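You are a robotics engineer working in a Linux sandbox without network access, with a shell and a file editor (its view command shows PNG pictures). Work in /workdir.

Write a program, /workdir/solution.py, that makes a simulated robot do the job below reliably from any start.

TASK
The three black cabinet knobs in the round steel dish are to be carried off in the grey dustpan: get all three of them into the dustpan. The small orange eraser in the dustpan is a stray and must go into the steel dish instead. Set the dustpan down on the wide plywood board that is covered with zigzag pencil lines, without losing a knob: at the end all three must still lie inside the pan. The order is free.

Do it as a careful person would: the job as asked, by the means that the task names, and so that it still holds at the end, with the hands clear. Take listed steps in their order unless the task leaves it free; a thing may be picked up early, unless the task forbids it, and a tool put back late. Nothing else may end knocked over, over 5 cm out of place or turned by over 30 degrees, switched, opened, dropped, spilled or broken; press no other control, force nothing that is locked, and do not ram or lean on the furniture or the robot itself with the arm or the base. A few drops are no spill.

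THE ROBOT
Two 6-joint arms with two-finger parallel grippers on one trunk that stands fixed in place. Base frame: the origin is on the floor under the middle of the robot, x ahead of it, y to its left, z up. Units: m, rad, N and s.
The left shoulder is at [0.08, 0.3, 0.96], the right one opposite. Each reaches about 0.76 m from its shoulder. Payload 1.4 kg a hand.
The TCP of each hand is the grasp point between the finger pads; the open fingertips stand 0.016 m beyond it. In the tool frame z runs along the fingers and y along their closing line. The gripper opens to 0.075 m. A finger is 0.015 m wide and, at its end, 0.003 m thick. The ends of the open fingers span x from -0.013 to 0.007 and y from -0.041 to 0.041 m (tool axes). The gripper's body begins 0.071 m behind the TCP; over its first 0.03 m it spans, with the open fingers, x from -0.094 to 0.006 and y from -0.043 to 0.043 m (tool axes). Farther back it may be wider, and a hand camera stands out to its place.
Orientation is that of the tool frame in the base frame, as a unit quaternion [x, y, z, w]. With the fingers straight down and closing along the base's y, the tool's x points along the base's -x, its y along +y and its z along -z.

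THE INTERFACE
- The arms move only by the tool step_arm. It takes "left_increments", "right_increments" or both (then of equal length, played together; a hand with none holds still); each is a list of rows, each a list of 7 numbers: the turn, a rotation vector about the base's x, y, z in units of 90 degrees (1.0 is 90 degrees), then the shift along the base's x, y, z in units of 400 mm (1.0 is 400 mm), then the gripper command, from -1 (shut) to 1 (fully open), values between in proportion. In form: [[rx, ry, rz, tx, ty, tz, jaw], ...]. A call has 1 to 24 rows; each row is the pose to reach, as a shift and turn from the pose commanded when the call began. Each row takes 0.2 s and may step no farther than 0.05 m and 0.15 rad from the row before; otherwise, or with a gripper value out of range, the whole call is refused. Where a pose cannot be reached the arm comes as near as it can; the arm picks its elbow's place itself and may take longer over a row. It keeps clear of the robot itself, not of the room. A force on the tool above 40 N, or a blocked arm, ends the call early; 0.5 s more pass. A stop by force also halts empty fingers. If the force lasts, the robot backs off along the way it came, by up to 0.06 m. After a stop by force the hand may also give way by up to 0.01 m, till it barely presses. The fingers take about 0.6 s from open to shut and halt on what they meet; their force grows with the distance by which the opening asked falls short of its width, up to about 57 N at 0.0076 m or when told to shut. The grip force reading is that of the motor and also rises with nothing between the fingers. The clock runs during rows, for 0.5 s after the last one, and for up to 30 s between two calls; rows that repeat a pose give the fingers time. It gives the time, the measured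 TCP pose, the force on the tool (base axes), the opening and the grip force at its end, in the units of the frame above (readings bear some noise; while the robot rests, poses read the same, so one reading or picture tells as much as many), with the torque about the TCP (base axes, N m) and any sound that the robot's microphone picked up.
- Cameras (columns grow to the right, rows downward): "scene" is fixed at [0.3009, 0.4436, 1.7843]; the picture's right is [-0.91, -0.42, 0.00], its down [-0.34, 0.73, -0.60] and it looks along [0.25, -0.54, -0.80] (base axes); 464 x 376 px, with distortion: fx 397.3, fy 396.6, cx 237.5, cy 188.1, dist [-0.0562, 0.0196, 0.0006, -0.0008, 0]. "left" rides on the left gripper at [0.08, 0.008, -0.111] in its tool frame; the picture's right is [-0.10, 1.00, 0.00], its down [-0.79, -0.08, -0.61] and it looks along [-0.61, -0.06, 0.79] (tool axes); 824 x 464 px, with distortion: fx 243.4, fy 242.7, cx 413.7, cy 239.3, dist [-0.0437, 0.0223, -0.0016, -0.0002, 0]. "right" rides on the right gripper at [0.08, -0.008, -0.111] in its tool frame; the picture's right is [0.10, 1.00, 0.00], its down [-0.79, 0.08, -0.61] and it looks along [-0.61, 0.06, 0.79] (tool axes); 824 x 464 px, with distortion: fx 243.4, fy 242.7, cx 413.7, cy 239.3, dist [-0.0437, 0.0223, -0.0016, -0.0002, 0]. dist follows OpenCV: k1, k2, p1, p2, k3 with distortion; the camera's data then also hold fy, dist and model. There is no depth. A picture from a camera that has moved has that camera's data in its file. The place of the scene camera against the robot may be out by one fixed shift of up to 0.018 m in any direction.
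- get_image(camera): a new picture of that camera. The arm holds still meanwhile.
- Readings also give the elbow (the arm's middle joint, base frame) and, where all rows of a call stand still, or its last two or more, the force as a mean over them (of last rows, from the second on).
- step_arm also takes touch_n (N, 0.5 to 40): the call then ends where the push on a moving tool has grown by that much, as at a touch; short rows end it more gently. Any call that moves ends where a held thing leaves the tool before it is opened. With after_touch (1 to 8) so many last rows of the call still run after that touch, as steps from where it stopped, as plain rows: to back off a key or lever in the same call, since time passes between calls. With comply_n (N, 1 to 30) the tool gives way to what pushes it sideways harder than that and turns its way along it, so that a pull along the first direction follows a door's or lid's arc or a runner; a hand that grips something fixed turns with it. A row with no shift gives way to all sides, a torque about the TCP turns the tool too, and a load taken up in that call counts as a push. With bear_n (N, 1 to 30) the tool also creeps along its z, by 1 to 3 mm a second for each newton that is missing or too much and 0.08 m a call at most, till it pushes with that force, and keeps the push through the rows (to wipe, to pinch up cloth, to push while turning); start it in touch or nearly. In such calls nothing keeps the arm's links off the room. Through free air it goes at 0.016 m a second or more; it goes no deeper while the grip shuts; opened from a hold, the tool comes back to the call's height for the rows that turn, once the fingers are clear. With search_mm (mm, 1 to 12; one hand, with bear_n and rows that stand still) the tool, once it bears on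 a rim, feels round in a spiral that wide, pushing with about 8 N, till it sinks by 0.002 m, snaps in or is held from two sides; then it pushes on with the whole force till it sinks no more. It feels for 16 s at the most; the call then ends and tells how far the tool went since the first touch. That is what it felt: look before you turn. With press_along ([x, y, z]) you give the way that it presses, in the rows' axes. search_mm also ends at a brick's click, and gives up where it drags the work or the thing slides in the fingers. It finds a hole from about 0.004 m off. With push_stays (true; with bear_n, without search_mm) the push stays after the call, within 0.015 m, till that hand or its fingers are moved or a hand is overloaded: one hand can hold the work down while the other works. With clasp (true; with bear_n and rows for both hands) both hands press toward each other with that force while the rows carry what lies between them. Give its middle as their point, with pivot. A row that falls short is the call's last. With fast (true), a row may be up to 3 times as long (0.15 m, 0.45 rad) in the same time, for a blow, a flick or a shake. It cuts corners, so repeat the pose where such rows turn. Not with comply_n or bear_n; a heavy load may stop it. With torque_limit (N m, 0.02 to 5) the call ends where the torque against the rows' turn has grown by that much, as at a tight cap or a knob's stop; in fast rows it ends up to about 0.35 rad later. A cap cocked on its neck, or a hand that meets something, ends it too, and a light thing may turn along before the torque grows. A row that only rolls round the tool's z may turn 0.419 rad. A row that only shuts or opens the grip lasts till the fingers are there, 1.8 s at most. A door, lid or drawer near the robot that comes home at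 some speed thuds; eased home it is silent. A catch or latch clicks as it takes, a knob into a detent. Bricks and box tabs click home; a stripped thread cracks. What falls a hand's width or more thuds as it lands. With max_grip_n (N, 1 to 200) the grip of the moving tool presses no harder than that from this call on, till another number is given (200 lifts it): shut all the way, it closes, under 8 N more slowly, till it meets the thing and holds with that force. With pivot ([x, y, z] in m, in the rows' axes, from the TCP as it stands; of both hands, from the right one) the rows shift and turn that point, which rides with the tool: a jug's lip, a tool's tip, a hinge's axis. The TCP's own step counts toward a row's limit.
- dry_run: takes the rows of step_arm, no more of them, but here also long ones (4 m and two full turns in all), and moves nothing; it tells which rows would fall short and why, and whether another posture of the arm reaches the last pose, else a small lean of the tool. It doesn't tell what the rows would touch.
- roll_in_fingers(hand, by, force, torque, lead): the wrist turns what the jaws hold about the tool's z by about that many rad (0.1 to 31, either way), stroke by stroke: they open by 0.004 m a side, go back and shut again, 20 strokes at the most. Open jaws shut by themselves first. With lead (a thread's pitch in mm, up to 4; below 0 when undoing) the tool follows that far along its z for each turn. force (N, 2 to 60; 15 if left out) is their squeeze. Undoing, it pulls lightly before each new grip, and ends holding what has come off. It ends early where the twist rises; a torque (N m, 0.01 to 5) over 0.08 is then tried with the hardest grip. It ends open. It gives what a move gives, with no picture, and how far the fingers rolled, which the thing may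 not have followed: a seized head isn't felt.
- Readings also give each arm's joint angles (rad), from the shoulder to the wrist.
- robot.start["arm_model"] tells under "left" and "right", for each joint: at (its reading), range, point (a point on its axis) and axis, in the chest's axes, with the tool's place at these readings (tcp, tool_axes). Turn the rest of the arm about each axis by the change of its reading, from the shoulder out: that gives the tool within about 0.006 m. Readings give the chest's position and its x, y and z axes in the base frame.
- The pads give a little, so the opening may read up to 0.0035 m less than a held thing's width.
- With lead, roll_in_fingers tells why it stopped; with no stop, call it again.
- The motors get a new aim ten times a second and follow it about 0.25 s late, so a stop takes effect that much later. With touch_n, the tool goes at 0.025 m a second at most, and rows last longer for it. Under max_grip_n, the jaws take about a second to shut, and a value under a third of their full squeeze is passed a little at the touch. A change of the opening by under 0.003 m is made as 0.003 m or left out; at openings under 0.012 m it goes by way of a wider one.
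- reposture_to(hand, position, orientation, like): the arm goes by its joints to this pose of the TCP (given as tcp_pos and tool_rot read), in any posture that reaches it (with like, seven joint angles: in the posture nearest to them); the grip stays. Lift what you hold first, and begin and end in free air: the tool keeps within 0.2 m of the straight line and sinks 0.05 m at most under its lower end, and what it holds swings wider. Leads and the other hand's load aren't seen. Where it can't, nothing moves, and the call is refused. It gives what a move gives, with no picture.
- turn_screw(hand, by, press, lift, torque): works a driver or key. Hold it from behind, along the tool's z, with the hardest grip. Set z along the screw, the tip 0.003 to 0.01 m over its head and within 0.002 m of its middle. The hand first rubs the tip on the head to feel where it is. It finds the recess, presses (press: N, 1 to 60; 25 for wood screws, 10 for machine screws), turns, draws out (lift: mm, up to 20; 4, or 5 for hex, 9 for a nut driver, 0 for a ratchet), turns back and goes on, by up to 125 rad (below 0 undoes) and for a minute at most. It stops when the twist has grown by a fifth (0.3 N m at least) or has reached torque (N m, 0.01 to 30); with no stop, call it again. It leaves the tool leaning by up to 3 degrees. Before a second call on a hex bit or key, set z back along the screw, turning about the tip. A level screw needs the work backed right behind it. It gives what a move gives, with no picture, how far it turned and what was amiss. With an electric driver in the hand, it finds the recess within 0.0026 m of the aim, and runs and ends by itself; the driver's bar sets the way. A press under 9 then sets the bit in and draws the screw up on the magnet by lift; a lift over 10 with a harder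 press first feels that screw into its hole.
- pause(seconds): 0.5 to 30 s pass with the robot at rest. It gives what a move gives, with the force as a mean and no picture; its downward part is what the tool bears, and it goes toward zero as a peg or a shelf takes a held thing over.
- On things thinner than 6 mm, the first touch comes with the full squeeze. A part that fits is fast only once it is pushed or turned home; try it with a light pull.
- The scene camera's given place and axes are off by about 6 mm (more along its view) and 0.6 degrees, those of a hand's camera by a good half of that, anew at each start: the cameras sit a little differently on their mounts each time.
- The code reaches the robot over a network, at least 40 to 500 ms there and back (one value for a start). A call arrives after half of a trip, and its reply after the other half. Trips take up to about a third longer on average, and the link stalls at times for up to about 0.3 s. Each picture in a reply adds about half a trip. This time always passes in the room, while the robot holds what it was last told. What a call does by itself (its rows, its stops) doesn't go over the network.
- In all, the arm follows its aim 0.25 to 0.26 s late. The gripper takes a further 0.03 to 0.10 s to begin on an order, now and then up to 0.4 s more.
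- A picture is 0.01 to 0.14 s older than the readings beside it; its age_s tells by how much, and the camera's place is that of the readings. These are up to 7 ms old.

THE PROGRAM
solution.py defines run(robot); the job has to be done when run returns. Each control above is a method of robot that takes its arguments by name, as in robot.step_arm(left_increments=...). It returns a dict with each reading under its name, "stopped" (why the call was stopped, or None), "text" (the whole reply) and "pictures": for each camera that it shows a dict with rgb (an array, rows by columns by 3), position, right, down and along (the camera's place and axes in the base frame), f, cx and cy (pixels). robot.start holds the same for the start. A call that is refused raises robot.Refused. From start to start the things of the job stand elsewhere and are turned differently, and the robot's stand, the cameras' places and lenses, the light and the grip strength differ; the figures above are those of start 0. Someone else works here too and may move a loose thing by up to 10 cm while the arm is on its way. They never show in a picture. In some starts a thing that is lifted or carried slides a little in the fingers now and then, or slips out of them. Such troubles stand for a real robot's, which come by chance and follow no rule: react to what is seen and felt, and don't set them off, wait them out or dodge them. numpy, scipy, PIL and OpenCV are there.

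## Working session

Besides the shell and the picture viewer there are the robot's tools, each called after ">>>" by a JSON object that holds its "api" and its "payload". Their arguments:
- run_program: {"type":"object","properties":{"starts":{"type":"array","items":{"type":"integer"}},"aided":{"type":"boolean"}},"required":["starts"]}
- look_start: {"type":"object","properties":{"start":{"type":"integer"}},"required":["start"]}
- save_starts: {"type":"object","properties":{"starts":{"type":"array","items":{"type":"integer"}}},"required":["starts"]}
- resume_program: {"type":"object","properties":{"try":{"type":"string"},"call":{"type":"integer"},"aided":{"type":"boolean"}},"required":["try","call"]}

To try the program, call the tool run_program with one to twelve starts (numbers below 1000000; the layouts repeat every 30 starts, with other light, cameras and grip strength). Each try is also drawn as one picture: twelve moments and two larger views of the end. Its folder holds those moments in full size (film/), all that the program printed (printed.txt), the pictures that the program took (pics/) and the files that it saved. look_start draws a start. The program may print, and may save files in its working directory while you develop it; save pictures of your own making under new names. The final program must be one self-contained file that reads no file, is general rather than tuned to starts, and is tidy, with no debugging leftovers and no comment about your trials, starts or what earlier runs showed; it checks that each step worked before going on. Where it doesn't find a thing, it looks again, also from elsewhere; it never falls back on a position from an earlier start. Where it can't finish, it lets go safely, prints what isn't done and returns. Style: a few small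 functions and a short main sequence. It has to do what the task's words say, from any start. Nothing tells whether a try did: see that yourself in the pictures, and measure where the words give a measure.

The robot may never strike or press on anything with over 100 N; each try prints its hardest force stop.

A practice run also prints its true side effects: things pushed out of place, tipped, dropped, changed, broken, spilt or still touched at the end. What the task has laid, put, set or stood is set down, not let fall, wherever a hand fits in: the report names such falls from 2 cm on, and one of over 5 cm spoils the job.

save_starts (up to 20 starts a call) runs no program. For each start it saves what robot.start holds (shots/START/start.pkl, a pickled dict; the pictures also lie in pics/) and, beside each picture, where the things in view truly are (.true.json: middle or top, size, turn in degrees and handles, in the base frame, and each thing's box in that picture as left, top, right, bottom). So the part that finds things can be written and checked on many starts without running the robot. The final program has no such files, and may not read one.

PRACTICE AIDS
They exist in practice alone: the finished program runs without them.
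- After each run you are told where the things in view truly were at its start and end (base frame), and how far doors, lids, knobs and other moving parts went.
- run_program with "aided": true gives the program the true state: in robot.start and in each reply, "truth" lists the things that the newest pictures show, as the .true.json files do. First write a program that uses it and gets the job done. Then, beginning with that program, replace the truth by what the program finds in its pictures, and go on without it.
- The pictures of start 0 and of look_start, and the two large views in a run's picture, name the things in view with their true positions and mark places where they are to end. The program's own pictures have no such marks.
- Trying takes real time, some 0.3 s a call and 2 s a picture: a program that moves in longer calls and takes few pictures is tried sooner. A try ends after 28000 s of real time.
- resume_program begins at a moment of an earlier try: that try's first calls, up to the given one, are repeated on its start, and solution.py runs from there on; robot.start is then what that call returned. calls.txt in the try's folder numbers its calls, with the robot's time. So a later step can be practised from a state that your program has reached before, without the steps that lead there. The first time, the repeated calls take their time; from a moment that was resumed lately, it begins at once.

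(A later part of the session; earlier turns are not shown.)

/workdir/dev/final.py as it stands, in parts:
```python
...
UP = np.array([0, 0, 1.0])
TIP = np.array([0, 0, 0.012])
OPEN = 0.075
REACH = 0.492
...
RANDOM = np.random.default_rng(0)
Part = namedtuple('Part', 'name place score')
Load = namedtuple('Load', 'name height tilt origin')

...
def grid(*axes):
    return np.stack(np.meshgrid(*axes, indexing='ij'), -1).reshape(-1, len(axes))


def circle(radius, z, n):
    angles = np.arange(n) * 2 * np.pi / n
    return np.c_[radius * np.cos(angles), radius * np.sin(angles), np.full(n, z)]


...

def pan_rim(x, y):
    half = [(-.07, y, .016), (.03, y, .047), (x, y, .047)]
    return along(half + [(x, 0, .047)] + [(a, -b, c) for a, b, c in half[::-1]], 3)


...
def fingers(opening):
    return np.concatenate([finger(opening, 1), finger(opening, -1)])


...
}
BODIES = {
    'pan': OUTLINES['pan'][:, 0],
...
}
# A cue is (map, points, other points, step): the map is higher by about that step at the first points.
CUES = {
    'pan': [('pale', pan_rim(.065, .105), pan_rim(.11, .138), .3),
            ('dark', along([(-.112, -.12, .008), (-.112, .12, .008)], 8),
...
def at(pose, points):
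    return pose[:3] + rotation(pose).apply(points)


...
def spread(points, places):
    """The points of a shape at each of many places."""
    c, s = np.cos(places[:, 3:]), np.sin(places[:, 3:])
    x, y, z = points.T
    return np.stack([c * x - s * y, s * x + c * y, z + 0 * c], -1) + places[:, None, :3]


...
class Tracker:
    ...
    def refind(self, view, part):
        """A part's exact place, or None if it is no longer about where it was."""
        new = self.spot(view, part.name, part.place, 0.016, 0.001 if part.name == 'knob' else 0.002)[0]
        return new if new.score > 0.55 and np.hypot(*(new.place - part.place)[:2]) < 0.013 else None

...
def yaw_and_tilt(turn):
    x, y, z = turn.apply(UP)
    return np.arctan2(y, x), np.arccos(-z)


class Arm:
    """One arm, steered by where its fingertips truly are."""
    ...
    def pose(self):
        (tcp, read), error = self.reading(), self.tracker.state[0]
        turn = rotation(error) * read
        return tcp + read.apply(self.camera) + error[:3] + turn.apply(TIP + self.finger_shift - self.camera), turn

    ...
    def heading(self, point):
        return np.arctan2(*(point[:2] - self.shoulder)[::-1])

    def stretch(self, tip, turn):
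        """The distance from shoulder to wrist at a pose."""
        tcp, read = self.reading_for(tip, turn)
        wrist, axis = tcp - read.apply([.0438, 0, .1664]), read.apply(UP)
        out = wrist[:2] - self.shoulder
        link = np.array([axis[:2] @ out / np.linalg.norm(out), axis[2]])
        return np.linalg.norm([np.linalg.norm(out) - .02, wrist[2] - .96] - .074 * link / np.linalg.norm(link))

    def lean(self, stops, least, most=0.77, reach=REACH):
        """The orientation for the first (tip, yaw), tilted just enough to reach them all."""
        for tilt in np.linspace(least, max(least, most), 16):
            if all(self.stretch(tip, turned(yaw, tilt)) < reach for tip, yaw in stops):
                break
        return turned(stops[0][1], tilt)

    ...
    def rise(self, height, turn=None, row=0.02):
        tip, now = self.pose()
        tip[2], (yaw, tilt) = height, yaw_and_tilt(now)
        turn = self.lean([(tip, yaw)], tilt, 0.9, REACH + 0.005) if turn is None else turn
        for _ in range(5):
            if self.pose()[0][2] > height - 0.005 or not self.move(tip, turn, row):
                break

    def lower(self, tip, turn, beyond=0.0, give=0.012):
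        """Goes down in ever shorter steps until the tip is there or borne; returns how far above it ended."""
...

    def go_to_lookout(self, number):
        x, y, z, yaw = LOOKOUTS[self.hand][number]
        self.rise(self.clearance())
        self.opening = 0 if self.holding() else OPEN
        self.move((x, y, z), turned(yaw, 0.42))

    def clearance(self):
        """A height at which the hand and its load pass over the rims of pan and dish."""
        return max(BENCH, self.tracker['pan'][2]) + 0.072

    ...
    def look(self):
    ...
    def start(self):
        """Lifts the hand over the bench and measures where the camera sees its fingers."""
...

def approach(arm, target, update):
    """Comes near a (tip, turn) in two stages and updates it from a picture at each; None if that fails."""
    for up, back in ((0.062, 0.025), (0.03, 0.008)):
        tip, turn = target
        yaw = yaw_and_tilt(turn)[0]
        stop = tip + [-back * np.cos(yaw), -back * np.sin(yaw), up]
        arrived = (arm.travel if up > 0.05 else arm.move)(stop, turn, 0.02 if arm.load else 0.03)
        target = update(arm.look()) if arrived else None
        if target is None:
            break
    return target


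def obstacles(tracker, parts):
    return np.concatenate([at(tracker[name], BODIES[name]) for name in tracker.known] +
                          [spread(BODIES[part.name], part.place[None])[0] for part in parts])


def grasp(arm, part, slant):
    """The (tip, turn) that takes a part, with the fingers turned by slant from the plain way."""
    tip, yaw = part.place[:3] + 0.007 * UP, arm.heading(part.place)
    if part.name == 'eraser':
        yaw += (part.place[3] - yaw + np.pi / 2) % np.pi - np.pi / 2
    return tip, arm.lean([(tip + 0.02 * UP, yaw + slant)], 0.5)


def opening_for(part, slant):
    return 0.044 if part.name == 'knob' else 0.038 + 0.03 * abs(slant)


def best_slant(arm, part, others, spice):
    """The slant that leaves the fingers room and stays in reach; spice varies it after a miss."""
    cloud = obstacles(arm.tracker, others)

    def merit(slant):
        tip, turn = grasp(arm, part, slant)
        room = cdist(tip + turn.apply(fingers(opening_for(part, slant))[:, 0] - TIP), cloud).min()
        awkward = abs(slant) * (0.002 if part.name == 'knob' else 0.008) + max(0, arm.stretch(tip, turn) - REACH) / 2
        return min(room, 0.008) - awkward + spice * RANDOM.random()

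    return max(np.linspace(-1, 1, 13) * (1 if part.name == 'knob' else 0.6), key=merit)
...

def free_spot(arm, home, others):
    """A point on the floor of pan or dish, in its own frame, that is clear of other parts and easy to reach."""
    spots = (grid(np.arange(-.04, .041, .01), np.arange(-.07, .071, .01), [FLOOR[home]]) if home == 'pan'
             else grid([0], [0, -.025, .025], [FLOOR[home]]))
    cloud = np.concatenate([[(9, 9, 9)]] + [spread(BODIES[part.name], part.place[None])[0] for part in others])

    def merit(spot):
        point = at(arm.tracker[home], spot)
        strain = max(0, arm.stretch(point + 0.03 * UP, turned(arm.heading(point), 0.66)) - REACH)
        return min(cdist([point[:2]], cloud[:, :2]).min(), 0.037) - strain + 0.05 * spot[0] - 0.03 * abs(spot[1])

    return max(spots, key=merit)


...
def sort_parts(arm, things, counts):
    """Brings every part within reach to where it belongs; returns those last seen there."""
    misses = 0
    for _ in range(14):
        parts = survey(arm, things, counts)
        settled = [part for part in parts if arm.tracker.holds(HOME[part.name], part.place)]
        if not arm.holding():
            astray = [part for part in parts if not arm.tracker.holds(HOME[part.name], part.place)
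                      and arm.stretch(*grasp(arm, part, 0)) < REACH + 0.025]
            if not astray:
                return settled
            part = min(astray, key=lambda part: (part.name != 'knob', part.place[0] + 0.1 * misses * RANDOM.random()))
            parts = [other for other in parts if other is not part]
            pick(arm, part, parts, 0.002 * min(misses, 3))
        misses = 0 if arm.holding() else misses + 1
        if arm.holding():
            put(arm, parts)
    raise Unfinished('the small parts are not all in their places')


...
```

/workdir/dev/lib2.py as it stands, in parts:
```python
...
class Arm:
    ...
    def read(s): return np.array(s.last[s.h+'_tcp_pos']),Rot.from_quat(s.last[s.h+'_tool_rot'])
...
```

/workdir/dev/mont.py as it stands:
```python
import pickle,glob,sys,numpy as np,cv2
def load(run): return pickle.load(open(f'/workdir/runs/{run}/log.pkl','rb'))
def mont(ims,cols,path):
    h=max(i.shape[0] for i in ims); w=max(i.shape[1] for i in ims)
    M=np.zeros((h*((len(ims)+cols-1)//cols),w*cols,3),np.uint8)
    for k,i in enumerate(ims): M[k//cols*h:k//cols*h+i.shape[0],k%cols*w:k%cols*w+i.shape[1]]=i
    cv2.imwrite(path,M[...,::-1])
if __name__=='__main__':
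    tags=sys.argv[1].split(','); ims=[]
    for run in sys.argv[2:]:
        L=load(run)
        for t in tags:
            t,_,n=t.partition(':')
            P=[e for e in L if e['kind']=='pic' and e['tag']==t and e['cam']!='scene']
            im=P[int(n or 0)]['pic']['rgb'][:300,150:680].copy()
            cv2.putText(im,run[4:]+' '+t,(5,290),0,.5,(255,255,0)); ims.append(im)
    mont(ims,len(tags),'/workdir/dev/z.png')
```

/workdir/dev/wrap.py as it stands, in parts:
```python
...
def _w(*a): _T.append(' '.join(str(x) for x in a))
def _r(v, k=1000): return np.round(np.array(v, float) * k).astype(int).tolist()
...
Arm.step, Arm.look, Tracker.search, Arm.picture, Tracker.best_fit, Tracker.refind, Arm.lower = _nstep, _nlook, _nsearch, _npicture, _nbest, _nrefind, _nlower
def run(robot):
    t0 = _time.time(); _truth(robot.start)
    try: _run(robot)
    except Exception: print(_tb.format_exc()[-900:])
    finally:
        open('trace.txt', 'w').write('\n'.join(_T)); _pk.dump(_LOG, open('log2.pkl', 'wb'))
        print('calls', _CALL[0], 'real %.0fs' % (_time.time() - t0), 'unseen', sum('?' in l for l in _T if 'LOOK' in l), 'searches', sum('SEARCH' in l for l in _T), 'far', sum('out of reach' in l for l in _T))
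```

```bash
cd /workdir && cut -c1-215 runs/007_start1/trace.txt | sed 's/approach/app/;s/go_to_lookout/lookout/' | awk '!/lower\/step/ || 1' | head -330 | sed -n '1,330p' | grep -v "FIND" | cut -c1-190 | head -260
```

```text
      TRUE knob [540, 215, 926] y0 t0; knob [540, 165, 926] y0 t0; knob [590, 190, 926] y0 t0; pan [598, -20, 932] y-180 t0; eraser [600, 50, 909] y0 t0; dish [565, 190, 921] y0 t0; board [5
1 2s l start d [-17, 0, 111] at [379, 298, 979] [180, 1] F [-3, -2, -4] Tx 0.0 w 0.0751 q4 1.35  
2 3s l start/lookout d [56, -77, 110] at [438, 220, 1096] [-8, 25] F [-6, 2, -6] Tx 0.0 w 0.0751 q4 0.92  
4 5s r start d [-18, 0, 112] at [379, -303, 978] [149, 1] F [-1, 0, -3] Tx 0.0 w 0.0751 q4 1.35  
5 7s r start/lookout d [56, 102, 111] at [439, -199, 1098] [9, 25] F [-3, -2, -2] Tx 0.03 w 0.0751 q4 0.86  
7 9s l survey/lookout d [0, -1, -6] at [441, 220, 1093] [-8, 25] F [0, 1, 0] Tx -0.01 w 0.0751 q4 0.93  
8    LOOK [] err [0, 0, 0] [0, 0, 0]  1.3s
      SEARCH pan True pan [570, -18, 900] y1 t0
      SEARCH dish True dish [569, 188, 900] y0 t0 pan [569, -18, 900] y1 t0
9 13s l pick/app/travel d [86, 13, -102] at [524, 228, 985] [-38, 28] F [1, -1, 2] Tx 0.03 w 0.0439 q4 1.22  
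10    LOOK [{'D': (0.86, 41), 'P': (0.87, 119)}] err [0, 0, -4] [4, 38, -5] dish [568, 187, 900] y3 t0 pan [569, -19, 900] y1 t0 2.2s
11 15s l pick/app d [14, -10, -33] at [539, 222, 952] [-38, 29] F [0, 1, 2] Tx 0.06 w 0.0439 q4 1.26  
12    LOOK [{'D': (0.91, 37), 'P': (0.85, 103)}] err [2, 0, -4] [5, 38, -7] dish [567, 186, 900] y1 t0 pan [567, -21, 900] y0 t0 2.5s
13 18s l pick/lower d [5, -16, -20] at [546, 204, 934] [-40, 29] F [0, 1, 2] Tx -0.04 w 0.0439 q4 1.27  
14 19s l pick/lower d [-1, 1, -8] at [546, 205, 923] [-40, 28] F [5, 1, 3] Tx -0.01 w 0.0439 q4 1.31  
15 20s l pick/lower d [0, 0, -4] at [546, 205, 920] [-40, 28] F [2, 0, 3] Tx 0.05 w 0.0439 q4 1.32  
      LOWERED [0, 0, -1]
17 22s l pick/grip d [0, 0, 0] at [547, 205, 920] [-39, 29] F [-1, 1, 2] Tx -0.01 w 0.0292 q4 1.32  
18 23s l pick/rise d [0, 0, 52] at [543, 205, 967] [-40, 28] F [-2, 1, -2] Tx -0.01 w 0.0292 q4 1.13  
19 26s l put/app/travel d [-1, -212, 4] at [546, -9, 970] [-33, 38] F [-8, 5, -3] Tx -0.04 w 0.0292 q4 0.92  
20    LOOK [{'D': (0.94, 14), 'P': (0.9, 129)}] err [4, 9, -6] [34, 32, -11] dish [566, 183, 900] y3 t0 pan [564, -25, 900] y0 t0 2.2s
      TRUE knob [541, 10, 971] y7 t8
21 28s l put/app d [9, -21, -26] at [556, -16, 939] [-32, 38] F [-5, 4, -1] Tx 0.03 w 0.0292 q4 0.94  
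22    LOOK [{'P': (0.91, 124)}] err [4, 10, -5] [34, 32, -13] dish? [566, 182, 900] y3 t0 pan [563, -26, 900] y0 t0 1.6s
      TRUE knob [550, -6, 944] y8 t9
23 30s l put/lower d [6, -9, -19] at [565, -26, 925] [-33, 39] F [3, -2, 2] Tx 0.12 w 0.0292 q4 0.94  
24 31s l put/lower d [-2, 0, -10] at [564, -27, 913] [-33, 38] F [-2, 3, 1] Tx 0.05 w 0.0292 q4 0.96  
25 32s l put/lower d [-1, 1, -4] at [565, -29, 912] [-33, 39] F [10, -6, 4] Tx 0.04 w 0.0292 q4 0.97  
26 33s l put/lower d [-2, 3, -4] at [565, -28, 912] [-33, 39] F [6, -5, 4] Tx 0.04 w 0.0292 q4 0.99  
27 34s l put/lower d [-2, 2, -4] at [565, -28, 912] [-33, 39] F [6, -3, 4] Tx -0.02 w 0.0292 q4 0.99  
28 35s l put/lower d [-2, 2, -4] at [565, -28, 912] [-33, 39] F [7, -4, 4] Tx 0.02 w 0.0292 q4 0.99  
      LOWERED [2, -2, 2]
      TRUE knob [560, -19, 916] y7 t1
30 37s l put/release/grip d [0, 0, 0] at [566, -28, 912] [-33, 39] F [-2, 1, -1] Tx -0.06 w 0.0442 q4 1.00  ["left hand out of reach, apped as far as the arm can: row 1 (row 1: the arm can't
31 39s l survey/lookout/rise d [-1, 1, 59] at [556, -21, 939] [-33, 40] F [-2, 2, -3] Tx -0.05 w 0.0442 q4 1.04  
32 40s l survey/lookout/rise d [10, -7, 33] at [567, -28, 992] [-33, 44] F [8, -5, 3] Tx 0.12 w 0.0442 q4 0.82  
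33 43s l survey/lookout d [-123, 241, 98] at [439, 219, 1079] [-7, 23] F [5, -3, 4] Tx -0.02 w 0.0751 q4 0.99  
34    LOOK [{'D': (0.87, 48), 'P': (0.89, 168)}] err [3, 0, -3] [7, 42, -21] dish [567, 180, 900] y3 t0 pan [561, -27, 900] y0 t0 2.0s
      TRUE knob [560, -19, 916] y7 t0; pan [597, -20, 932] y-180 t0
35 47s l pick/app/travel d [82, -70, -100] at [521, 141, 990] [39, 29] F [-9, 5, -5] Tx -0.12 w 0.0439 q4 0.78  
36    LOOK [{'D': (0.95, 42), 'P': (0.92, 79)}] err [2, 1, -5] [18, 45, -15] dish [567, 180, 900] y3 t0 pan [561, -27, 900] y0 t0 2.4s
37 48s l pick/app d [17, 9, -38] at [535, 149, 953] [41, 29] F [-4, 2, -2] Tx 0.03 w 0.0439 q4 0.90  
38    LOOK [{'D': (0.96, 37), 'P': (0.92, 72)}] err [2, -1, -4] [16, 44, -16] dish [567, 181, 900] y3 t0 pan [562, -25, 900] y0 t0 1.8s
39 50s l pick/lower d [12, 13, -21] at [549, 159, 937] [41, 29] F [-1, -1, 1] Tx -0.01 w 0.0439 q4 0.93  
40 52s l pick/lower d [-2, 0, -10] at [546, 161, 920] [43, 28] F [7, -5, 4] Tx 0.0 w 0.0439 q4 0.98  
      LOWERED [-1, 1, -1]
42 54s l pick/grip d [0, 0, 0] at [546, 161, 920] [42, 28] F [6, -3, 2] Tx 0.1 w 0.0296 q4 0.98  
43 55s l pick/rise d [-2, 0, 52] at [546, 161, 974] [42, 32] F [-8, 5, -4] Tx -0.06 w 0.0296 q4 0.81  
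44 59s l put/app/travel d [-33, -210, 4] at [513, -58, 971] [-37, 38] F [-8, 6, -5] Tx -0.06 w 0.0296 q4 0.96  
45    LOOK [{'P': (0.88, 120)}] err [8, 11, -2] [41, 38, -15] dish? [567, 181, 900] y3 t0 pan [562, -25, 900] y0 t0 2.1s
      TRUE knob [514, -35, 974] y-80 t10
46 61s l put/app d [7, -26, -31] at [522, -66, 938] [-38, 37] F [-1, 1, 0] Tx 0.1 w 0.0296 q4 0.95  
47    LOOK [{'P': (0.89, 102)}] err [8, 13, 0] [39, 43, -18] dish? [567, 181, 900] y3 t0 pan [561, -26, 900] y0 t0 1.7s
      TRUE knob [518, -57, 942] y-82 t10
48 63s l put/lower d [8, -11, -20] at [531, -77, 920] [-39, 37] F [-6, 4, -1] Tx 0.05 w 0.0296 q4 0.90  
49 64s l put/lower d [0, 1, -7] at [535, -80, 916] [-39, 38] F [8, -6, 3] Tx 0.12 w 0.0296 q4 0.92  
50 65s l put/lower d [-4, 3, -4] at [534, -80, 916] [-39, 38] F [7, -6, 4] Tx 0.05 w 0.0296 q4 0.95  
51 66s l put/lower d [-3, 3, -4] at [531, -78, 915] [-39, 37] F [-5, 6, -2] Tx -0.07 w 0.0296 q4 0.94  
52 67s l put/lower d [0, 1, -4] at [530, -76, 914] [-39, 37] F [-5, 4, 0] Tx -0.04 w 0.0296 q4 0.94  
53 68s l put/lower d [1, 0, -4] at [529, -76, 913] [-38, 36] F [-10, 8, -1] Tx -0.06 w 0.0296 q4 0.93  
54 69s l put/lower d [1, 0, -4] at [532, -75, 912] [-38, 37] F [-5, 4, 2] Tx 0.12 w 0.0296 q4 0.93  
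55 70s l put/lower d [-1, -1, -4] at [532, -77, 913] [-38, 37] F [6, -6, 6] Tx 0.14 w 0.0296 q4 0.93  
      LOWERED [1, -1, 4]
      TRUE knob [529, -70, 916] y-81 t1
57 72s l put/release/grip d [0, 0, 0] at [533, -78, 913] [-38, 37] F [-4, 4, 1] Tx -0.04 w 0.0445 q4 0.94  
58 73s l survey/lookout/rise d [-1, 1, 59] at [527, -73, 938] [-39, 37] F [0, 1, -2] Tx -0.06 w 0.0445 q4 0.90  
59 74s l survey/lookout/rise d [5, -4, 34] at [532, -78, 975] [-38, 41] F [-6, 6, -3] Tx 0.02 w 0.0445 q4 0.83  
60 77s l survey/lookout d [-89, 291, 115] at [440, 219, 1092] [-8, 25] F [-6, 0, -7] Tx 0.03 w 0.0748 q4 1.02  
61    LOOK [{'D': (0.89, 48), 'P': (0.89, 175)}] err [4, 2, 0] [11, 46, -23] dish [567, 179, 900] y1 t0 pan [559, -28, 900] y0 t0 1.9s
      TRUE knob [560, -20, 916] y7 t0; knob [529, -72, 916] y-81 t0; pan [596, -21, 932] y-180 t0; eraser [599, 49, 909] y0 t0
62 80s l survey/lookout d [36, -103, -33] at [470, 102, 1068] [-18, 25] F [-9, 6, -9] Tx -0.03 w 0.0748 q4 0.68  
63    LOOK [{'D': (0.91, 48), 'P': (0.91, 171)}] err [3, 6, -1] [21, 43, -23] dish [567, 180, 900] y1 t0 pan [558, -29, 900] y0 t0 1.6s
64 84s l pick/app/travel d [97, 79, -85] at [568, 184, 983] [-11, 29] F [-12, 3, -6] Tx -0.04 w 0.0439 q4 0.96  
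65    LOOK [{'D': (0.88, 46), 'P': (0.89, 127)}] err [1, 0, 1] [16, 44, -21] dish [567, 180, 900] y2 t0 pan [560, -28, 900] y0 t0 1.9s
66 86s l pick/app d [21, 5, -34] at [586, 184, 954] [-13, 29] F [4, -2, 2] Tx 0.04 w 0.0439 q4 0.97  
67    LOOK [{'D': (0.9, 42), 'P': (0.88, 112)}] err [1, 0, 1] [14, 45, -21] dish [567, 180, 900] y1 t0 pan [560, -28, 900] y0 t0 1.6s
68 88s l pick/lower d [7, -1, -21] at [591, 183, 931] [-13, 28] F [-8, 2, -2] Tx 0.0 w 0.0439 q4 1.00  
69 88s l pick/lower d [1, 0, -6] at [595, 182, 925] [-12, 29] F [-5, 2, 0] Tx 0.01 w 0.0439 q4 1.02  
70 90s l pick/lower d [-2, 1, -4] at [596, 183, 924] [-12, 29] F [10, -3, 6] Tx 0.09 w 0.0439 q4 1.06  
71 90s l pick/lower d [-3, 0, -4] at [595, 182, 923] [-12, 29] F [4, 0, 3] Tx -0.02 w 0.0439 q4 1.06  
72 92s l pick/lower d [-2, 1, -4] at [595, 182, 923] [-12, 29] F [1, 0, 2] Tx 0.04 w 0.0439 q4 1.06  
73 93s l pick/lower d [-2, 0, -4] at [595, 181, 923] [-12, 29] F [6, -1, 5] Tx 0.13 w 0.0435 q4 1.06  
74 94s l pick/lower d [-2, 1, -4] at [595, 183, 922] [-12, 29] F [6, -1, 6] Tx 0.13 w 0.0439 q4 1.06  
      LOWERED [2, 0, 1]
76 96s l pick/grip d [0, 0, 0] at [595, 183, 922] [-12, 29] F [3, 0, 6] Tx 0.06 w 0.0296 q4 1.06  
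77 97s l pick/rise d [0, 0, 50] at [582, 185, 953] [-12, 26] F [-11, 3, -4] Tx 0.02 w 0.0296 q4 0.86  
78 99s l pick/rise d [12, -2, 19] at [597, 182, 971] [-12, 29] F [8, -3, 2] Tx -0.02 w 0.0296 q4 0.74  
79 102s l put/app/travel d [-96, -155, 2] at [500, 29, 963] [-32, 28] F [-3, 2, -2] Tx -0.07 w 0.0296 q4 1.08  
80    LOOK [{'D': (0.96, 28), 'P': (0.9, 125)}] err [6, 8, 1] [29, 48, -18] dish [567, 180, 900] y1 t0 pan [559, -28, 900] y0 t0 1.9s
      TRUE knob [500, 48, 965] y-20 t2
81 104s l put/app d [7, -21, -19] at [513, 16, 957] [-32, 31] F [1, -1, 3] Tx 0.04 w 0.0296 q4 1.11  
82    LOOK [{'D': (0.95, 24), 'P': (0.89, 126)}] err [6, 8, 2] [33, 48, -19] dish [567, 180, 900] y1 t0 pan [559, -28, 900] y0 t0 1.7s
      TRUE knob [508, 27, 961] y-21 t3
83 106s l put/lower d [7, -5, -29] at [518, 12, 926] [-32, 29] F [-10, 7, -3] Tx 0.05 w 0.0296 q4 1.12  
84 106s l put/lower d [0, 0, -9] at [520, 11, 919] [-32, 29] F [1, -2, 2] Tx 0.09 w 0.0296 q4 1.15  
85 108s l put/lower d [-1, 1, -5] at [520, 12, 912] [-32, 29] F [4, -2, 3] Tx 0.1 w 0.0296 q4 1.17  
86 108s l put/lower d [-1, 1, -4] at [519, 11, 913] [-32, 30] F [8, -5, 4] Tx 0.1 w 0.0296 q4 1.21  
87 110s l put/lower d [0, 1, -4] at [520, 13, 912] [-32, 30] F [-8, 5, 0] Tx 0.0 w 0.0296 q4 1.21  
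88 111s l put/lower d [-1, -1, -4] at [519, 11, 912] [-32, 30] F [2, -1, 4] Tx 0.07 w 0.0296 q4 1.20  
89 112s l put/lower d [0, 1, -4] at [519, 11, 911] [-32, 30] F [-8, 7, 1] Tx -0.03 w 0.0296 q4 1.20  
90 113s l put/lower d [0, 1, -4] at [520, 11, 911] [-32, 30] F [-1, 0, 5] Tx 0.05 w 0.0296 q4 1.20  
91 114s l put/lower d [-1, 1, -4] at [520, 12, 910] [-32, 30] F [-2, 0, 6] Tx 0.03 w 0.0296 q4 1.20  
      LOWERED [2, 0, -1]
      TRUE knob [516, 21, 917] y-21 t1
93 116s l put/release/grip d [0, 0, 0] at [522, 12, 912] [-32, 30] F [-7, 4, -1] Tx 0.0 w 0.0445 q4 1.20  ["left hand out of reach, apped as far as the arm can: row 1 (row 1: the arm can't t
94 117s l survey/lookout/rise d [0, 0, 60] at [514, 17, 938] [-32, 29] F [-6, 2, -4] Tx 0.0 w 0.0445 q4 1.14  
95 118s l survey/lookout/rise d [8, -5, 34] at [522, 12, 981] [-32, 31] F [-11, 7, -5] Tx 0.01 w 0.0445 q4 0.93  
96 121s l survey/lookout d [-81, 204, 108] at [443, 217, 1080] [-8, 23] F [-2, 0, -4] Tx 0.04 w 0.0745 q4 1.05  
97    LOOK [{'D': (0.89, 48), 'P': (0.89, 169)}] err [4, 1, 3] [12, 50, -24] dish [568, 179, 900] y2 t0 pan [558, -28, 900] y0 t0 2.0s
      TRUE knob [559, -20, 916] y7 t0; knob [516, 20, 917] y-21 t0
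98 124s l survey/lookout d [30, -105, -22] at [466, 101, 1068] [-18, 25] F [4, -1, 3] Tx 0.04 w 0.0745 q4 0.80  
99    LOOK [{'D': (0.9, 48), 'P': (0.91, 171)}] err [4, 5, 1] [23, 46, -23] dish [567, 180, 900] y2 t0 pan [557, -30, 900] y0 t0 1.7s
100 127s l pick/app/travel d [93, -62, -95] at [565, 47, 974] [-2, 36] F [-9, 6, -4] Tx -0.01 w 0.0377 q4 0.86  
101    LOOK [{'D': (0.95, 38), 'P': (0.91, 124)}] err [3, 6, -3] [29, 46, -22] dish [567, 179, 900] y2 t0 pan [558, -29, 900] y0 t0 1.7s
102 129s l pick/app d [17, -9, -29] at [583, 40, 942] [-1, 38] F [-8, 5, -2] Tx 0.0 w 0.0377 q4 0.90  
103    LOOK [{'D': (0.91, 31), 'P': (0.92, 115)}] err [3, 6, -4] [30, 46, -21] dish [567, 179, 900] y2 t0 pan [558, -29, 900] y0 t0 1.4s
104 131s l pick/lower d [8, 0, -20] at [591, 36, 927] [-1, 39] F [0, 0, 3] Tx -0.01 w 0.0377 q4 0.93  
105 132s l pick/lower d [0, 3, -11] at [591, 38, 916] [-1, 38] F [-4, 1, 2] Tx 0.06 w 0.0377 q4 0.95  
106 133s l pick/lower d [0, 1, -4] at [591, 39, 911] [-1, 38] F [4, -4, 2] Tx 0.08 w 0.0377 q4 0.97  
      LOWERED [1, -1, 0]
      TRUE eraser [526, 73, 910] y0 t0
108 136s l pick/grip d [0, 0, 0] at [592, 39, 911] [-1, 38] F [-1, 0, 1] Tx -0.02 w 0.0 q4 0.97  
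109 137s l pick/grip d [0, 0, 0] at [592, 39, 911] [0, 38] F [-1, 0, 1] Tx 0.03 w 0.0381 q4 0.97  
110 139s l pick/rise d [-1, 0, 61] at [593, 41, 958] [0, 40] F [11, -7, 4] Tx 0.02 w 0.0381 q4 0.83  
111 140s l pick/rise d [-1, -1, 14] at [591, 41, 967] [0, 41] F [-2, 3, -4] Tx -0.06 w 0.0381 q4 0.81  
112 141s l pick/rise d [1, -1, 5] at [592, 40, 974] [0, 42] F [4, -2, 0] Tx -0.01 w 0.0381 q4 0.81  
113 143s l survey/lookout d [-146, 178, 118] at [440, 216, 1094] [-9, 25] F [-5, 0, -5] Tx 0.03 w 0.0751 q4 0.96  
114    LOOK [{'D': (0.89, 48), 'P': (0.89, 176)}] err [2, 1, -1] [11, 43, -26] dish [568, 179, 900] y2 t0 pan [557, -29, 900] y-1 t0 2.0s
115 147s l survey/lookout d [32, -108, -38] at [468, 101, 1068] [-18, 25] F [-10, 5, -9] Tx -0.05 w 0.0751 q4 0.66  
116    LOOK [{'D': (0.89, 48), 'P': (0.92, 172)}] err [2, 5, -1] [22, 42, -26] dish [568, 179, 900] y2 t0 pan [557, -30, 900] y-1 t0 1.6s
117 150s l pick/app/travel d [26, -28, -96] at [497, 79, 970] [-25, 28] F [4, -1, 2] Tx 0.03 w 0.05 q4 1.22  
118    LOOK [{'D': (0.92, 48), 'P': (0.92, 125)}] err [6, 7, 1] [25, 47, -26] dish [568, 179, 900] y2 t0 pan [556, -31, 900] y-1 t0 1.6s
119 151s l pick/app d [11, -14, -30] at [512, 67, 949] [-27, 30] F [-2, 2, 1] Tx 0.08 w 0.05 q4 1.28  
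120    LOOK [{'D': (0.91, 38), 'P': (0.89, 123)}] err [5, 7, 3] [25, 50, -26] dish [568, 179, 900] y2 t0 pan [556, -32, 900] y-1 t0 2.0s
121 153s l pick/lower d [7, -5, -26] at [516, 64, 936] [-26, 29] F [-5, 4, 4] Tx 0.1 w 0.05 q4 1.29  
122 155s l pick/lower d [3, -2, -17] at [530, 59, 936] [-26, 32] F [-9, 3, 6] Tx 0.24 w 0.05 q4 1.29  
      LOWERED [11, -4, 25]
      TRUE knob [569, -28, 916] y4 t0; knob [535, -78, 916] y-84 t0; knob [528, 15, 917] y-24 t0; pan [605, -31, 932] y177 t0; eraser [540, 67, 910] y-3 t0
124 156s l pick/rise d [0, 0, 36] at [519, 60, 940] [-28, 28] F [-3, 3, 0] Tx 0.0 w 0.05 q4 1.18  
125 158s l pick/rise d [9, 0, 32] at [528, 57, 960] [-27, 30] F [-5, 4, -3] Tx -0.03 w 0.05 q4 1.12  
126 159s l pick/rise d [1, 2, 12] at [530, 57, 976] [-26, 33] F [-1, 1, 0] Tx -0.03 w 0.05 q4 1.15  
127 161s l survey/lookout d [-89, 160, 114] at [443, 221, 1091] [-6, 24] F [0, -1, -4] Tx 0.02 w 0.0751 q4 1.00  
128    LOOK [{'D': (0.9, 48), 'P': (0.74, 172)}, {'D': (0.92, 48)}] err [5, 5, 4] [15, 51, -36] dish [568, 179, 900] y2 t0 pan? [556, -32, 900] y-1 t0 3.0s
      TRUE knob [568, -28, 916] y4 t0; knob [527, 15, 917] y-24 t0
      SEARCH pan True dish [568, 179, 900] y2 t0 pan [561, -36, 900] y-4 t0
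129 166s l survey/lookout d [30, -115, -32] at [468, 102, 1065] [-18, 25] F [-6, 4, -6] Tx -0.08 w 0.0751 q4 0.81  
130    LOOK [{'D': (0.92, 48), 'P': (0.92, 173)}] err [4, 9, 2] [25, 46, -35] dish [568, 180, 900] y2 t0 pan [562, -38, 900] y-4 t0 1.7s
131 168s l pick/app/travel d [34, -44, -92] at [503, 64, 978] [-7, 28] F [-2, 0, 1] Tx 0.04 w 0.0381 q4 1.07  
132    LOOK [{'D': (0.91, 48), 'P': (0.87, 154)}] err [2, 8, 4] [30, 52, -29] dish [568, 180, 900] y1 t0 pan [562, -38, 900] y-4 t0 1.7s
133 170s l pick/app d [21, -6, -39] at [522, 57, 942] [-4, 29] F [-2, 1, 1] Tx 0.03 w 0.0381 q4 1.12  
134    LOOK [{'D': (0.94, 47), 'P': (0.83, 127)}] err [3, 7, 2] [28, 50, -33] dish [568, 180, 900] y0 t0 pan [562, -38, 900] y-4 t0 3.0s
135 173s l pick/lower d [8, 4, -19] at [532, 58, 920] [-4, 29] F [-6, 3, 0] Tx 0.05 w 0.0381 q4 1.15  
136 174s l pick/lower d [0, 1, -6] at [533, 58, 914] [-4, 29] F [6, -4, 2] Tx 0.06 w 0.0381 q4 1.16  
137 175s l pick/lower d [-1, 0, -4] at [533, 58, 911] [-4, 29] F [4, -3, 5] Tx -0.03 w 0.0377 q4 1.17  
      LOWERED [1, -1, 1]
139 177s l pick/grip d [0, 0, 0] at [534, 57, 912] [-6, 29] F [4, -4, 4] Tx 0.08 w 0.0211 q4 1.18  
140 179s l pick/rise d [0, 0, 61] at [531, 59, 965] [-5, 28] F [-11, 6, -5] Tx -0.05 w 0.0211 q4 0.93  
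141 180s l pick/rise d [3, -2, 7] at [535, 58, 972] [-6, 29] F [-7, 3, -4] Tx -0.07 w 0.0211 q4 0.88  
142 182s l put/app/travel d [10, 129, 12] at [544, 186, 973] [-12, 28] F [11, -3, 3] Tx 0.07 w 0.0211 q4 1.19  
143    LOOK [{'D': (0.86, 39), 'P': (0.9, 150)}] err [3, 4, 2] [18, 50, -35] dish [568, 180, 900] y0 t0 pan [562, -37, 900] y-4 t0 1.9s
      TRUE eraser [550, 187, 970] y-12 t2
144 184s l put/app d [17, 0, -23] at [560, 181, 968] [-14, 31] F [-1, -1, 3] Tx 0.01 w 0.0211 q4 1.22  
145    LOOK [{'D': (0.9, 41), 'P': (0.91, 131)}] err [3, 3, 2] [17, 47, -35] dish [567, 180, 900] y0 t0 pan [563, -37, 900] y-4 t0 1.9s
      TRUE eraser [567, 186, 965] y-12 t2
146 186s l put/lower d [7, -1, -30] at [564, 180, 932] [-13, 28] F [-9, 2, -3] Tx -0.05 w 0.0211 q4 1.23  
147 187s l put/lower d [3, 0, -6] at [570, 179, 928] [-13, 29] F [3, -1, 2] Tx -0.03 w 0.0211 q4 1.25  
148 188s l put/lower d [-2, 1, -4] at [570, 178, 923] [-14, 30] F [-2, 1, 1] Tx 0.0 w 0.0211 q4 1.28  
149 190s l put/lower d [-3, 2, -4] at [570, 179, 923] [-13, 30] F [-3, 0, 0] Tx -0.03 w 0.0211 q4 1.28  
150 190s l put/lower d [-2, 0, -4] at [570, 179, 923] [-14, 30] F [0, 0, 3] Tx 0.0 w 0.0211 q4 1.28  
151 192s l put/lower d [-2, 0, -4] at [570, 180, 923] [-13, 30] F [4, -2, 5] Tx 0.05 w 0.0211 q4 1.29  
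152 192s l put/lower d [-2, 0, -4] at [570, 179, 923] [-13, 30] F [5, -2, 6] Tx 0.03 w 0.0211 q4 1.29  
      LOWERED [3, -1, 1]
      TRUE eraser [576, 185, 920] y-12 t0
154 194s l put/release/grip d [0, 0, 0] at [571, 178, 925] [-14, 31] F [1, 0, 0] Tx 0.02 w 0.036 q4 1.28  ["left hand out of reach, apped as far as the arm can: row 1 (row 1: the arm can't t
155 196s l survey/lookout/rise d [0, 0, 47] at [557, 182, 944] [-14, 29] F [4, -2, -1] Tx -0.02 w 0.036 q4 1.27  
156 197s l survey/lookout/rise d [14, -4, 28] at [572, 178, 983] [-14, 32] F [-9, 2, -5] Tx -0.05 w 0.036 q4 1.07  
157 199s l survey/lookout d [-130, 40, 107] at [443, 219, 1080] [-9, 23] F [4, -1, 2] Tx 0.02 w 0.0751 q4 1.04  
158    LOOK [{'D': (0.91, 48), 'P': (0.9, 166)}] err [4, 3, 3] [11, 49, -32] dish [568, 180, 900] y0 t0 pan [563, -37, 900] y-4 t0 1.9s
      TRUE eraser [578, 185, 920] y-12 t0
159 202s l survey/lookout d [26, -118, -22] at [468, 102, 1070] [-18, 25] F [-7, 6, -7] Tx -0.06 w 0.0751 q4 0.74  
160    LOOK [{'D': (0.93, 48), 'P': (0.92, 172)}] err [4, 8, 2] [24, 47, -31] dish [567, 180, 900] y0 t0 pan [563, -38, 900] y-4 t0 2.3s
161 206s l  d [-49, 250, 21] at [422, 360, 1083] [2, 23] F [3, 0, 2] Tx 0.04 w 0.0751 q4 1.17  
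162 207s r survey/lookout d [5, -1, -9] at [440, -199, 1090] [7, 24] F [1, 0, 1] Tx -0.02 w 0.0751 q4 0.85  
163    LOOK [] err [0, 0, 0] [0, 0, 0]  1.7s
      SEARCH pan True pan [563, -27, 900] y0 t0
      SEARCH board True board [591, -414, 900] y96 t0 pan [563, -27, 900] y-1 t0
164 211s r take_pan/app/travel d [113, 53, -98] at [555, -149, 991] [-1, 33] F [2, 0, 1] Tx -0.03 w 0.0343 q4 0.94  
165    LOOK [{'B': (0.87, 58), 'P': (0.95, 114)}] err [2, 1, -2] [6, 7, -5] board [590, -414, 900] y96 t0 pan [563, -28, 900] y-1 t0 1.9s
166 213s r take_pan/app d [16, 0, -31] at [576, -144, 964] [0, 35] F [7, 3, 4] Tx -0.01 w 0.0343 q4 1.01  
167    LOOK [{'B': (0.9, 53), 'P': (0.93, 109)}] err [2, 1, -2] [8, 7, -5] board [589, -415, 900] y96 t0 pan [564, -30, 900] y-1 t0 2.0s
168 215s r take_pan/lower d [6, -7, -23] at [581, -150, 939] [-2, 34] F [3, 1, 1] Tx -0.01 w 0.0343 q4 1.05  
169 216s r take_pan/lower d [0, 0, -7] at [582, -150, 933] [-2, 34] F [0, 0, 2] Tx 0.0 w 0.0343 q4 1.07  
170 217s r take_pan/lower d [0, 0, -4] at [581, -151, 928] [-2, 34] F [-2, 0, 1] Tx -0.05 w 0.0343 q4 1.09  
      LOWERED [0, -1, 0]
172 219s r take_pan/grip d [0, 0, 0] at [582, -151, 926] [-1, 34] F [1, 1, 1] Tx 0.03 w 0.0027 q4 1.10  
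173 221s r carry_pan/rise d [0, 0, 44] at [570, -160, 943] [-3, 31] F [-4, -1, -5] Tx -0.39 w 0.0027 q4 1.00  
174 223s r carry_pan/rise d [11, 9, 27] at [582, -153, 967] [0, 35] F [-12, -5, -10] Tx -0.43 w 0.0027 q4 0.93  
175    LOOK [{'B': (0.89, 52)}] err [2, 1, -2] [7, 7, -5] board [589, -415, 900] y96 t0 pan? [564, -29, 944] y-1 t0 1.7s
      TRUE knob [569, -33, 957] y4 t0; knob [536, -84, 957] y-84 t0; knob [528, 10, 957] y-24 t0; pan [606, -36, 973] y177 t1
176 225s r carry_pan/travel d [-6, -62, 3] at [577, -215, 965] [-1, 34] F [6, 3, -2] Tx -0.5 w 0.0027 q4 1.11  
177    LOOK [{'B': (0.85, 60)}] err [1, 2, -3] [9, 8, -4] board [590, -415, 900] y96 t0 pan? [564, -94, 944] y-4 t0 2.5s
      TRUE knob [571, -93, 957] y0 t2; knob [534, -142, 956] y-88 t2; knob [533, -48, 959] y-27 t2; pan [608, -99, 973] y174 t2
178 228s r carry_pan/travel d [-6, -66, 5] at [571, -280, 974] [-3, 35] F [9, 0, -1] Tx -0.51 w 0.0027 q4 1.22  
179    LOOK [{'B': (0.94, 32)}] err [2, 2, -3] [12, 8, -5] board [589, -416, 900] y96 t0 pan? [565, -158, 944] y-6 t0 1.5s
      TRUE knob [570, -159, 968] y-2 t2; knob [532, -206, 965] y-90 t2; knob [534, -112, 969] y-30 t2; pan [606, -166, 984] y171 t2
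180 230s r carry_pan/travel d [-5, -65, 0] at [564, -342, 972] [-5, 35] F [1, 0, -5] Tx -0.51 w 0.0027 q4 1.25  
181    LOOK [{'B': (0.94, 47)}] err [4, 1, -3] [14, 10, -14] board [586, -419, 900] y95 t0 pan? [567, -226, 944] y-10 t0 1.6s
      TRUE knob [569, -220, 967] y-4 t2; knob [529, -265, 965] y-92 t2; knob [535, -171, 968] y-32 t2; pan [605, -228, 983] y169 t2
182 233s r carry_pan/travel d [-6, -67, 0] at [557, -409, 974] [-9, 35] F [-5, 1, -6] Tx -0.51 w 0.0027 q4 1.25  
183    LOOK [{'B': (0.96, 52)}] err [5, 1, -4] [17, 8, -19] board [585, -421, 900] y95 t0 pan? [566, -290, 944] y-12 t0 1.7s
      TRUE knob [566, -284, 969] y-6 t2; knob [523, -328, 967] y-95 t2; knob [533, -234, 970] y-34 t2; pan [601, -294, 985] y167 t3
184 235s r carry_pan/travel d [-4, -67, 0] at [558, -477, 983] [-11, 36] F [-8, 3, -7] Tx -0.53 w 0.0027 q4 1.11  
185    LOOK [{'B': (0.95, 36)}] err [5, 2, -4] [19, 7, -20] board [584, -421, 900] y95 t0 pan? [565, -356, 944] y-14 t0 2.1s
      TRUE knob [569, -351, 978] y-8 t3; knob [526, -394, 975] y-96 t3; knob [538, -300, 979] y-36 t3; pan [604, -362, 996] y165 t3
186 238s r carry_pan/travel d [-9, -66, 0] at [550, -542, 984] [-14, 35] F [-7, 4, -8] Tx -0.53 w 0.0027 q4 0.89  
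187    LOOK [{'B': (0.97, 18)}] err [5, 3, -4] [21, 6, -20] board [584, -422, 900] y95 t0 pan? [565, -421, 944] y-17 t0 2.0s
      TRUE knob [568, -416, 977] y-11 t2; knob [523, -457, 975] y-99 t2; knob [539, -364, 978] y-38 t2; pan [602, -429, 994] y163 t2
188 240s r carry_pan/lower d [-1, -1, -26] at [547, -542, 958] [-15, 33] F [2, -1, -2] Tx -0.4 w 0.0027 q4 0.97  
189 241s r carry_pan/lower d [1, 0, -9] at [549, -543, 945] [-16, 34] F [8, -5, 0] Tx -0.26 w 0.0027 q4 1.03  
190 242s r carry_pan/lower d [-1, 1, -4] at [548, -542, 945] [-17, 35] F [5, -4, 2] Tx -0.12 w 0.0027 q4 1.08  
191 243s r carry_pan/lower d [0, 0, -4] at [548, -542, 945] [-17, 34] F [4, -4, 2] Tx 0.02 w 0.0027 q4 1.08  
192 244s r carry_pan/lower d [0, 0, -4] at [548, -541, 944] [-17, 34] F [-10, 4, -4] Tx 0.11 w 0.0027 q4 1.08  
193 245s r carry_pan/lower d [0, -1, -4] at [548, -541, 944] [-17, 34] F [-6, 1, -2] Tx -0.06 w 0.0027 q4 1.08  
194 246s r carry_pan/lower d [0, -1, -4] at [548, -542, 944] [-17, 34] F [-3, 2, 0] Tx -0.1 w 0.0027 q4 1.07  
195 247s r carry_pan/lower d [0, -1, -4] at [549, -542, 943] [-17, 34] F [-2, 0, 3] Tx 0.03 w 0.0027 q4 1.07  
      LOWERED [0, 0, 0]
      TRUE knob [565, -418, 935] y-11 t0; knob [520, -458, 935] y-99 t0; knob [536, -366, 935] y-38 t0; pan [600, -430, 951] y163 t1
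197 248s r carry_pan/release/grip d [0, 0, 0] at [553, -543, 944] [-17, 35] F [-6, 3, -1] Tx -0.02 w 0.0337 q4 1.07  
198 250s r survey/lookout/rise d [0, 0, 46] at [555, -543, 990] [-17, 35] F [-9, 5, -5] Tx -0.07 w 0.0337 q4 0.82  
199 253s r survey/lookout d [-115, 341, 98] at [441, -199, 1086] [11, 24] F [-9, -4, -8] Tx 0.05 w 0.0745 q4 0.91  
200    LOOK [{'B': (0.88, 29), 'P': (0.92, 148)}] err [5, 0, -3] [13, 6, -28] board [584, -423, 900] y94 t0 pan [565, -420, 915] y-18 t0 2.0s
      TRUE knob [565, -418, 934] y-11 t0; knob [520, -458, 934] y-99 t0; pan [600, -430, 950] y163 t0
```

```bash
cd /workdir/dev && python - <<'EOF'
s=open('final.py').read()
def rep(a,b,new):
    global s
    i=s.index(a); j=s.index(b,i); s=s[:i]+new+s[j:]
rep("BODIES = {","# A cue is",'''# The tops of things that the fingers must keep off; walls are made thick on their outer side.
BODIES = {
    'pan': np.concatenate([pan_rim(.08 + out, .119 + out, 30) for out in (0, .005, .01, .015)]),
    'dish': np.concatenate([circle(r, min(.042, 2 * r - .104), 90) for r in np.arange(.061, .09, .004)]),
    'knob': np.r_[circle(.015, .009, 24), circle(.009, .025, 14), circle(.003, .025, 4)],
    'eraser': grid(np.linspace(-.038, .038, 17), np.linspace(-.011, .011, 5), [.012]),
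}
''')
s=s.replace('''def pan_rim(x, y):''','''def pan_rim(x, y, n):''').replace("for a, b, c in half[::-1]], 3)","for a, b, c in half[::-1]], n)").replace("pan_rim(.065, .105), pan_rim(.11, .138)","pan_rim(.065, .105, 3), pan_rim(.11, .138, 3)")
rep("def approach(arm, target, update):","def free_spot(",'''def approach(arm, target, update):
    """Comes near a (tip, turn) in stages and updates it from a picture at each; None if that fails."""
    up, back = 0.062, 0.025
    for _ in range(5):
        tip, turn = target
        yaw = yaw_and_tilt(turn)[0]
        stop = tip + [-back * np.cos(yaw), -back * np.sin(yaw), up]
        arrived = (arm.travel if up > 0.05 else arm.move)(stop, turn, 0.02 if arm.load else 0.03)
        target = update(arm.look()) if arrived else None
        if target is None or up < 0.05 and np.hypot(*(target[0] - tip + stop - arm.pose()[0])[:2]) < 0.007:
            break
        up, back = 0.034, 0.006
    return target


def bodies(parts):
    return [spread(BODIES[part.name], part.place[None])[0] for part in parts]


def grasp(arm, part, grip):
    """The (tip, turn) that takes a part with a grip that is slanted and set aside from the plain one."""
    yaw = arm.heading(part.place)
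    if part.name == 'eraser':
        yaw += (part.place[3] - yaw + np.pi / 2) % np.pi - np.pi / 2
    yaw += grip.slant
    tip = part.place[:3] + [-grip.aside * np.sin(yaw), grip.aside * np.cos(yaw), 0.007]
    return tip, arm.lean([(tip + 0.02 * UP, yaw)], 0.5)


def choose_grip(arm, part, others, spice):
    """The grip that leaves the fingers most room and stays in reach; spice varies it after a miss."""
    tops = np.concatenate([at(arm.tracker[name], BODIES[name]) for name in ('pan', 'dish') if name in arm.tracker.known]
                          + bodies(others))

    def cost(grip):
        tip, turn = grasp(arm, part, grip)
        between = grid([0], np.linspace(-.5, .5, 15) * grip.opening, [.016])
        hand = tip + turn.apply(np.r_[fingers(grip.opening)[:, 0], between] - TIP)
        room = np.hypot(cdist(hand[:, :2], tops[:, :2]), np.maximum(0, hand[:, 2:] - tops[:, 2])).min(1)
        crowding = np.exp(-(room / 0.005) ** 2 - (hand[:, 2] - tip[2]) / 0.04).sum()
        awkward = (grip.slant / (0.8 if part.name == 'knob' else 0.25)) ** 2 + abs(grip.aside) / 0.005
        return crowding + awkward + max(0, arm.stretch(tip, turn) - REACH) / 0.003 + spice * RANDOM.random()

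    if part.name == 'knob':
        grips = [Grip(slant, aside, 0.044) for slant, aside in grid(np.linspace(-1.2, 1.2, 17), [0, -.003, .003])]
    else:
        grips = [Grip(slant, aside, 0.037 + 0.03 * abs(slant))
                 for slant, aside in grid(np.linspace(-.6, .6, 13), [0, -.0045, .0045])]
    return min(grips, key=cost)


def pick(arm, part, others, spice):
    """Takes a knob or the eraser and lifts it; the arm's load tells whether that worked."""
    grip = choose_grip(arm, part, others, spice)
    arm.opening = grip.opening

    def update(view):
        new = arm.tracker.refind(view, part)
        return new and grasp(arm, new, grip)

    target = approach(arm, grasp(arm, part, grip), update)
    if target and arm.lower(*target) < 0.008:
        if 0.008 < arm.grip(0, 30) < 0.036:
            tip, turn = arm.pose()
            arm.load = Load(part.name, tip[2] - target[0][2] + 0.007, yaw_and_tilt(turn)[1], (tip, turn))
        else:
            arm.grip(grip.opening)
    arm.rise(arm.clearance())


''')
s=s.replace("    cloud = np.concatenate([[(9, 9, 9)]] + [spread(BODIES[part.name], part.place[None])[0] for part in others])","    cloud = np.concatenate([[(9, 9, 9)]] + bodies(others))")
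s=s.replace("Load = namedtuple(","Grip = namedtuple('Grip', 'slant aside opening')\nLoad = namedtuple(")
s=s.replace("arm.stretch(*grasp(arm, part, 0))","arm.stretch(*grasp(arm, part, Grip(0, 0, OPEN)))").replace("pick(arm, part, parts, 0.002 * min(misses, 3))","pick(arm, part, parts, min(misses, 3))")
open('final.py','w').write(s)
s=open('wrap.py').read()
s=s.replace("def run(robot):","""_choose = choose_grip
def choose_grip(arm, part, others, spice):
    g = _choose(arm, part, others, spice); _w('      GRIP', part.name, _r(part.place[:3]), np.round(g, 3), 'others', [(o.name[0], _r(o.place[:2])) for o in others]); return g
def run(robot):""")
open('wrap.py','w').write(s)
EOF
cat > t13.py <<'EOF'
from ev import *
import final as M, time
class Fake: start=pickle.load(open('/workdir/shots/1/start.pkl','rb'))
a=M.Arm(Fake,'left'); t=a.tracker; t.known={'pan','dish'}
for pan in ([.56,-.02],[.61,.08]):
    t.state[1]=[*pan,.9,0,0,0]; t.state[2]=[pan[0]+.005,pan[1]+.21,.9,0,0,0]
    K=[M.Part('knob',np.array([*(t.state[2,:2]+o),.914,0]),1) for o in ([-.025,.025],[-.025,-.025],[.025,0])]
    E=M.Part('eraser',np.array([pan[0]+.04,pan[1]+.07,.9035,0]),1)
    t0=time.time()
    for i in range(3): print('knob',i,np.round(M.choose_grip(a,K[i],K[i+1:]+[E],0),3))
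    print(time.time()-t0)
    for o in ([0,.04],[0,-.04],[.04,0],[-.04,0],[.03,.03],[-.03,-.03]):
        k=M.Part('knob',np.array([*(t.state[2,:2]+o),.914,0]),1); print(' moved',o,np.round(M.choose_grip(a,k,[E],0),3))
    for o in ([.04,.07],[-.034,.093],[.04,.1],[-.04,.1],[0,-.05]):
        k=M.Part('eraser',np.array([*(t.state[1,:2]+o),.9035,0]),1); g=M.choose_grip(a,k,[],0); print(' eraser',o,np.round(g,3),round(a.stretch(*M.grasp(a,k,g)),3))
    P=[E]
    for i in range(3):
        sp=M.free_spot(a,'pan',P); p=M.at(t['pan'],sp); P.append(M.Part('knob',np.r_[p,0],1)); print(' spot',sp.round(3),np.degrees(M.yaw_and_tilt(a.lean([(p+[0,0,.027],a.heading(p))],.5))).round())
EOF
python t13.py; cd .. && cat dev/final.py dev/wrap.py > solution.py
```

```text
knob 0 [-0.45   0.     0.044]
knob 1 [0.9   0.    0.044]
knob 2 [0.    0.    0.044]
0.46337080001831055
 moved [0, 0.04] [ 1.2   -0.003  0.044]
 moved [0, -0.04] [-1.05   0.     0.044]
 moved [0.04, 0] [0.15  0.    0.044]
 moved [-0.04, 0] [0.15  0.    0.044]
 moved [0.03, 0.03] [0.9   0.    0.044]
 moved [-0.03, -0.03] [0.9   0.003 0.044]
 eraser [0.04, 0.07] [0.    0.    0.037] 0.483
 eraser [-0.034, 0.093] [ 0.    -0.004  0.037] 0.469
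 eraser [0.04, 0.1] [ 0.    -0.004  0.037] 0.483
 eraser [-0.04, 0.1] [ 0.    -0.004  0.037] 0.461
 eraser [0, -0.05] [-0.3    0.     0.046] 0.494
 spot [0.    0.01  0.004] [-32.  38.]
 spot [-0.04  -0.03   0.004] [-37.  36.]
 spot [-0.04   0.05   0.004] [-30.  29.]
knob 0 [-0.6    0.     0.044]
knob 1 [0.45  0.003 0.044]
knob 2 [0.    0.    0.044]
0.4475107192993164
 moved [0, 0.04] [ 0.9   -0.003  0.044]
 moved [0, -0.04] [-0.9    0.003  0.044]
 moved [0.04, 0] [0.    0.    0.044]
 moved [-0.04, 0] [0.    0.    0.044]
 moved [0.03, 0.03] [0.6   0.    0.044]
 moved [-0.03, -0.03] [0.6   0.003 0.044]
 eraser [0.04, 0.07] [0.    0.    0.037] 0.482
 eraser [-0.034, 0.093] [ 0.    -0.004  0.037] 0.474
 eraser [0.04, 0.1] [ 0.    -0.004  0.037] 0.484
 eraser [-0.04, 0.1] [ 0.    -0.004  0.037] 0.467
 eraser [0, -0.05] [0.    0.    0.037] 0.492
 spot [0.    0.01  0.004] [-21.  38.]
 spot [-0.03  -0.04   0.004] [-27.  36.]
 spot [-0.04   0.05   0.004] [-18.  29.]
```

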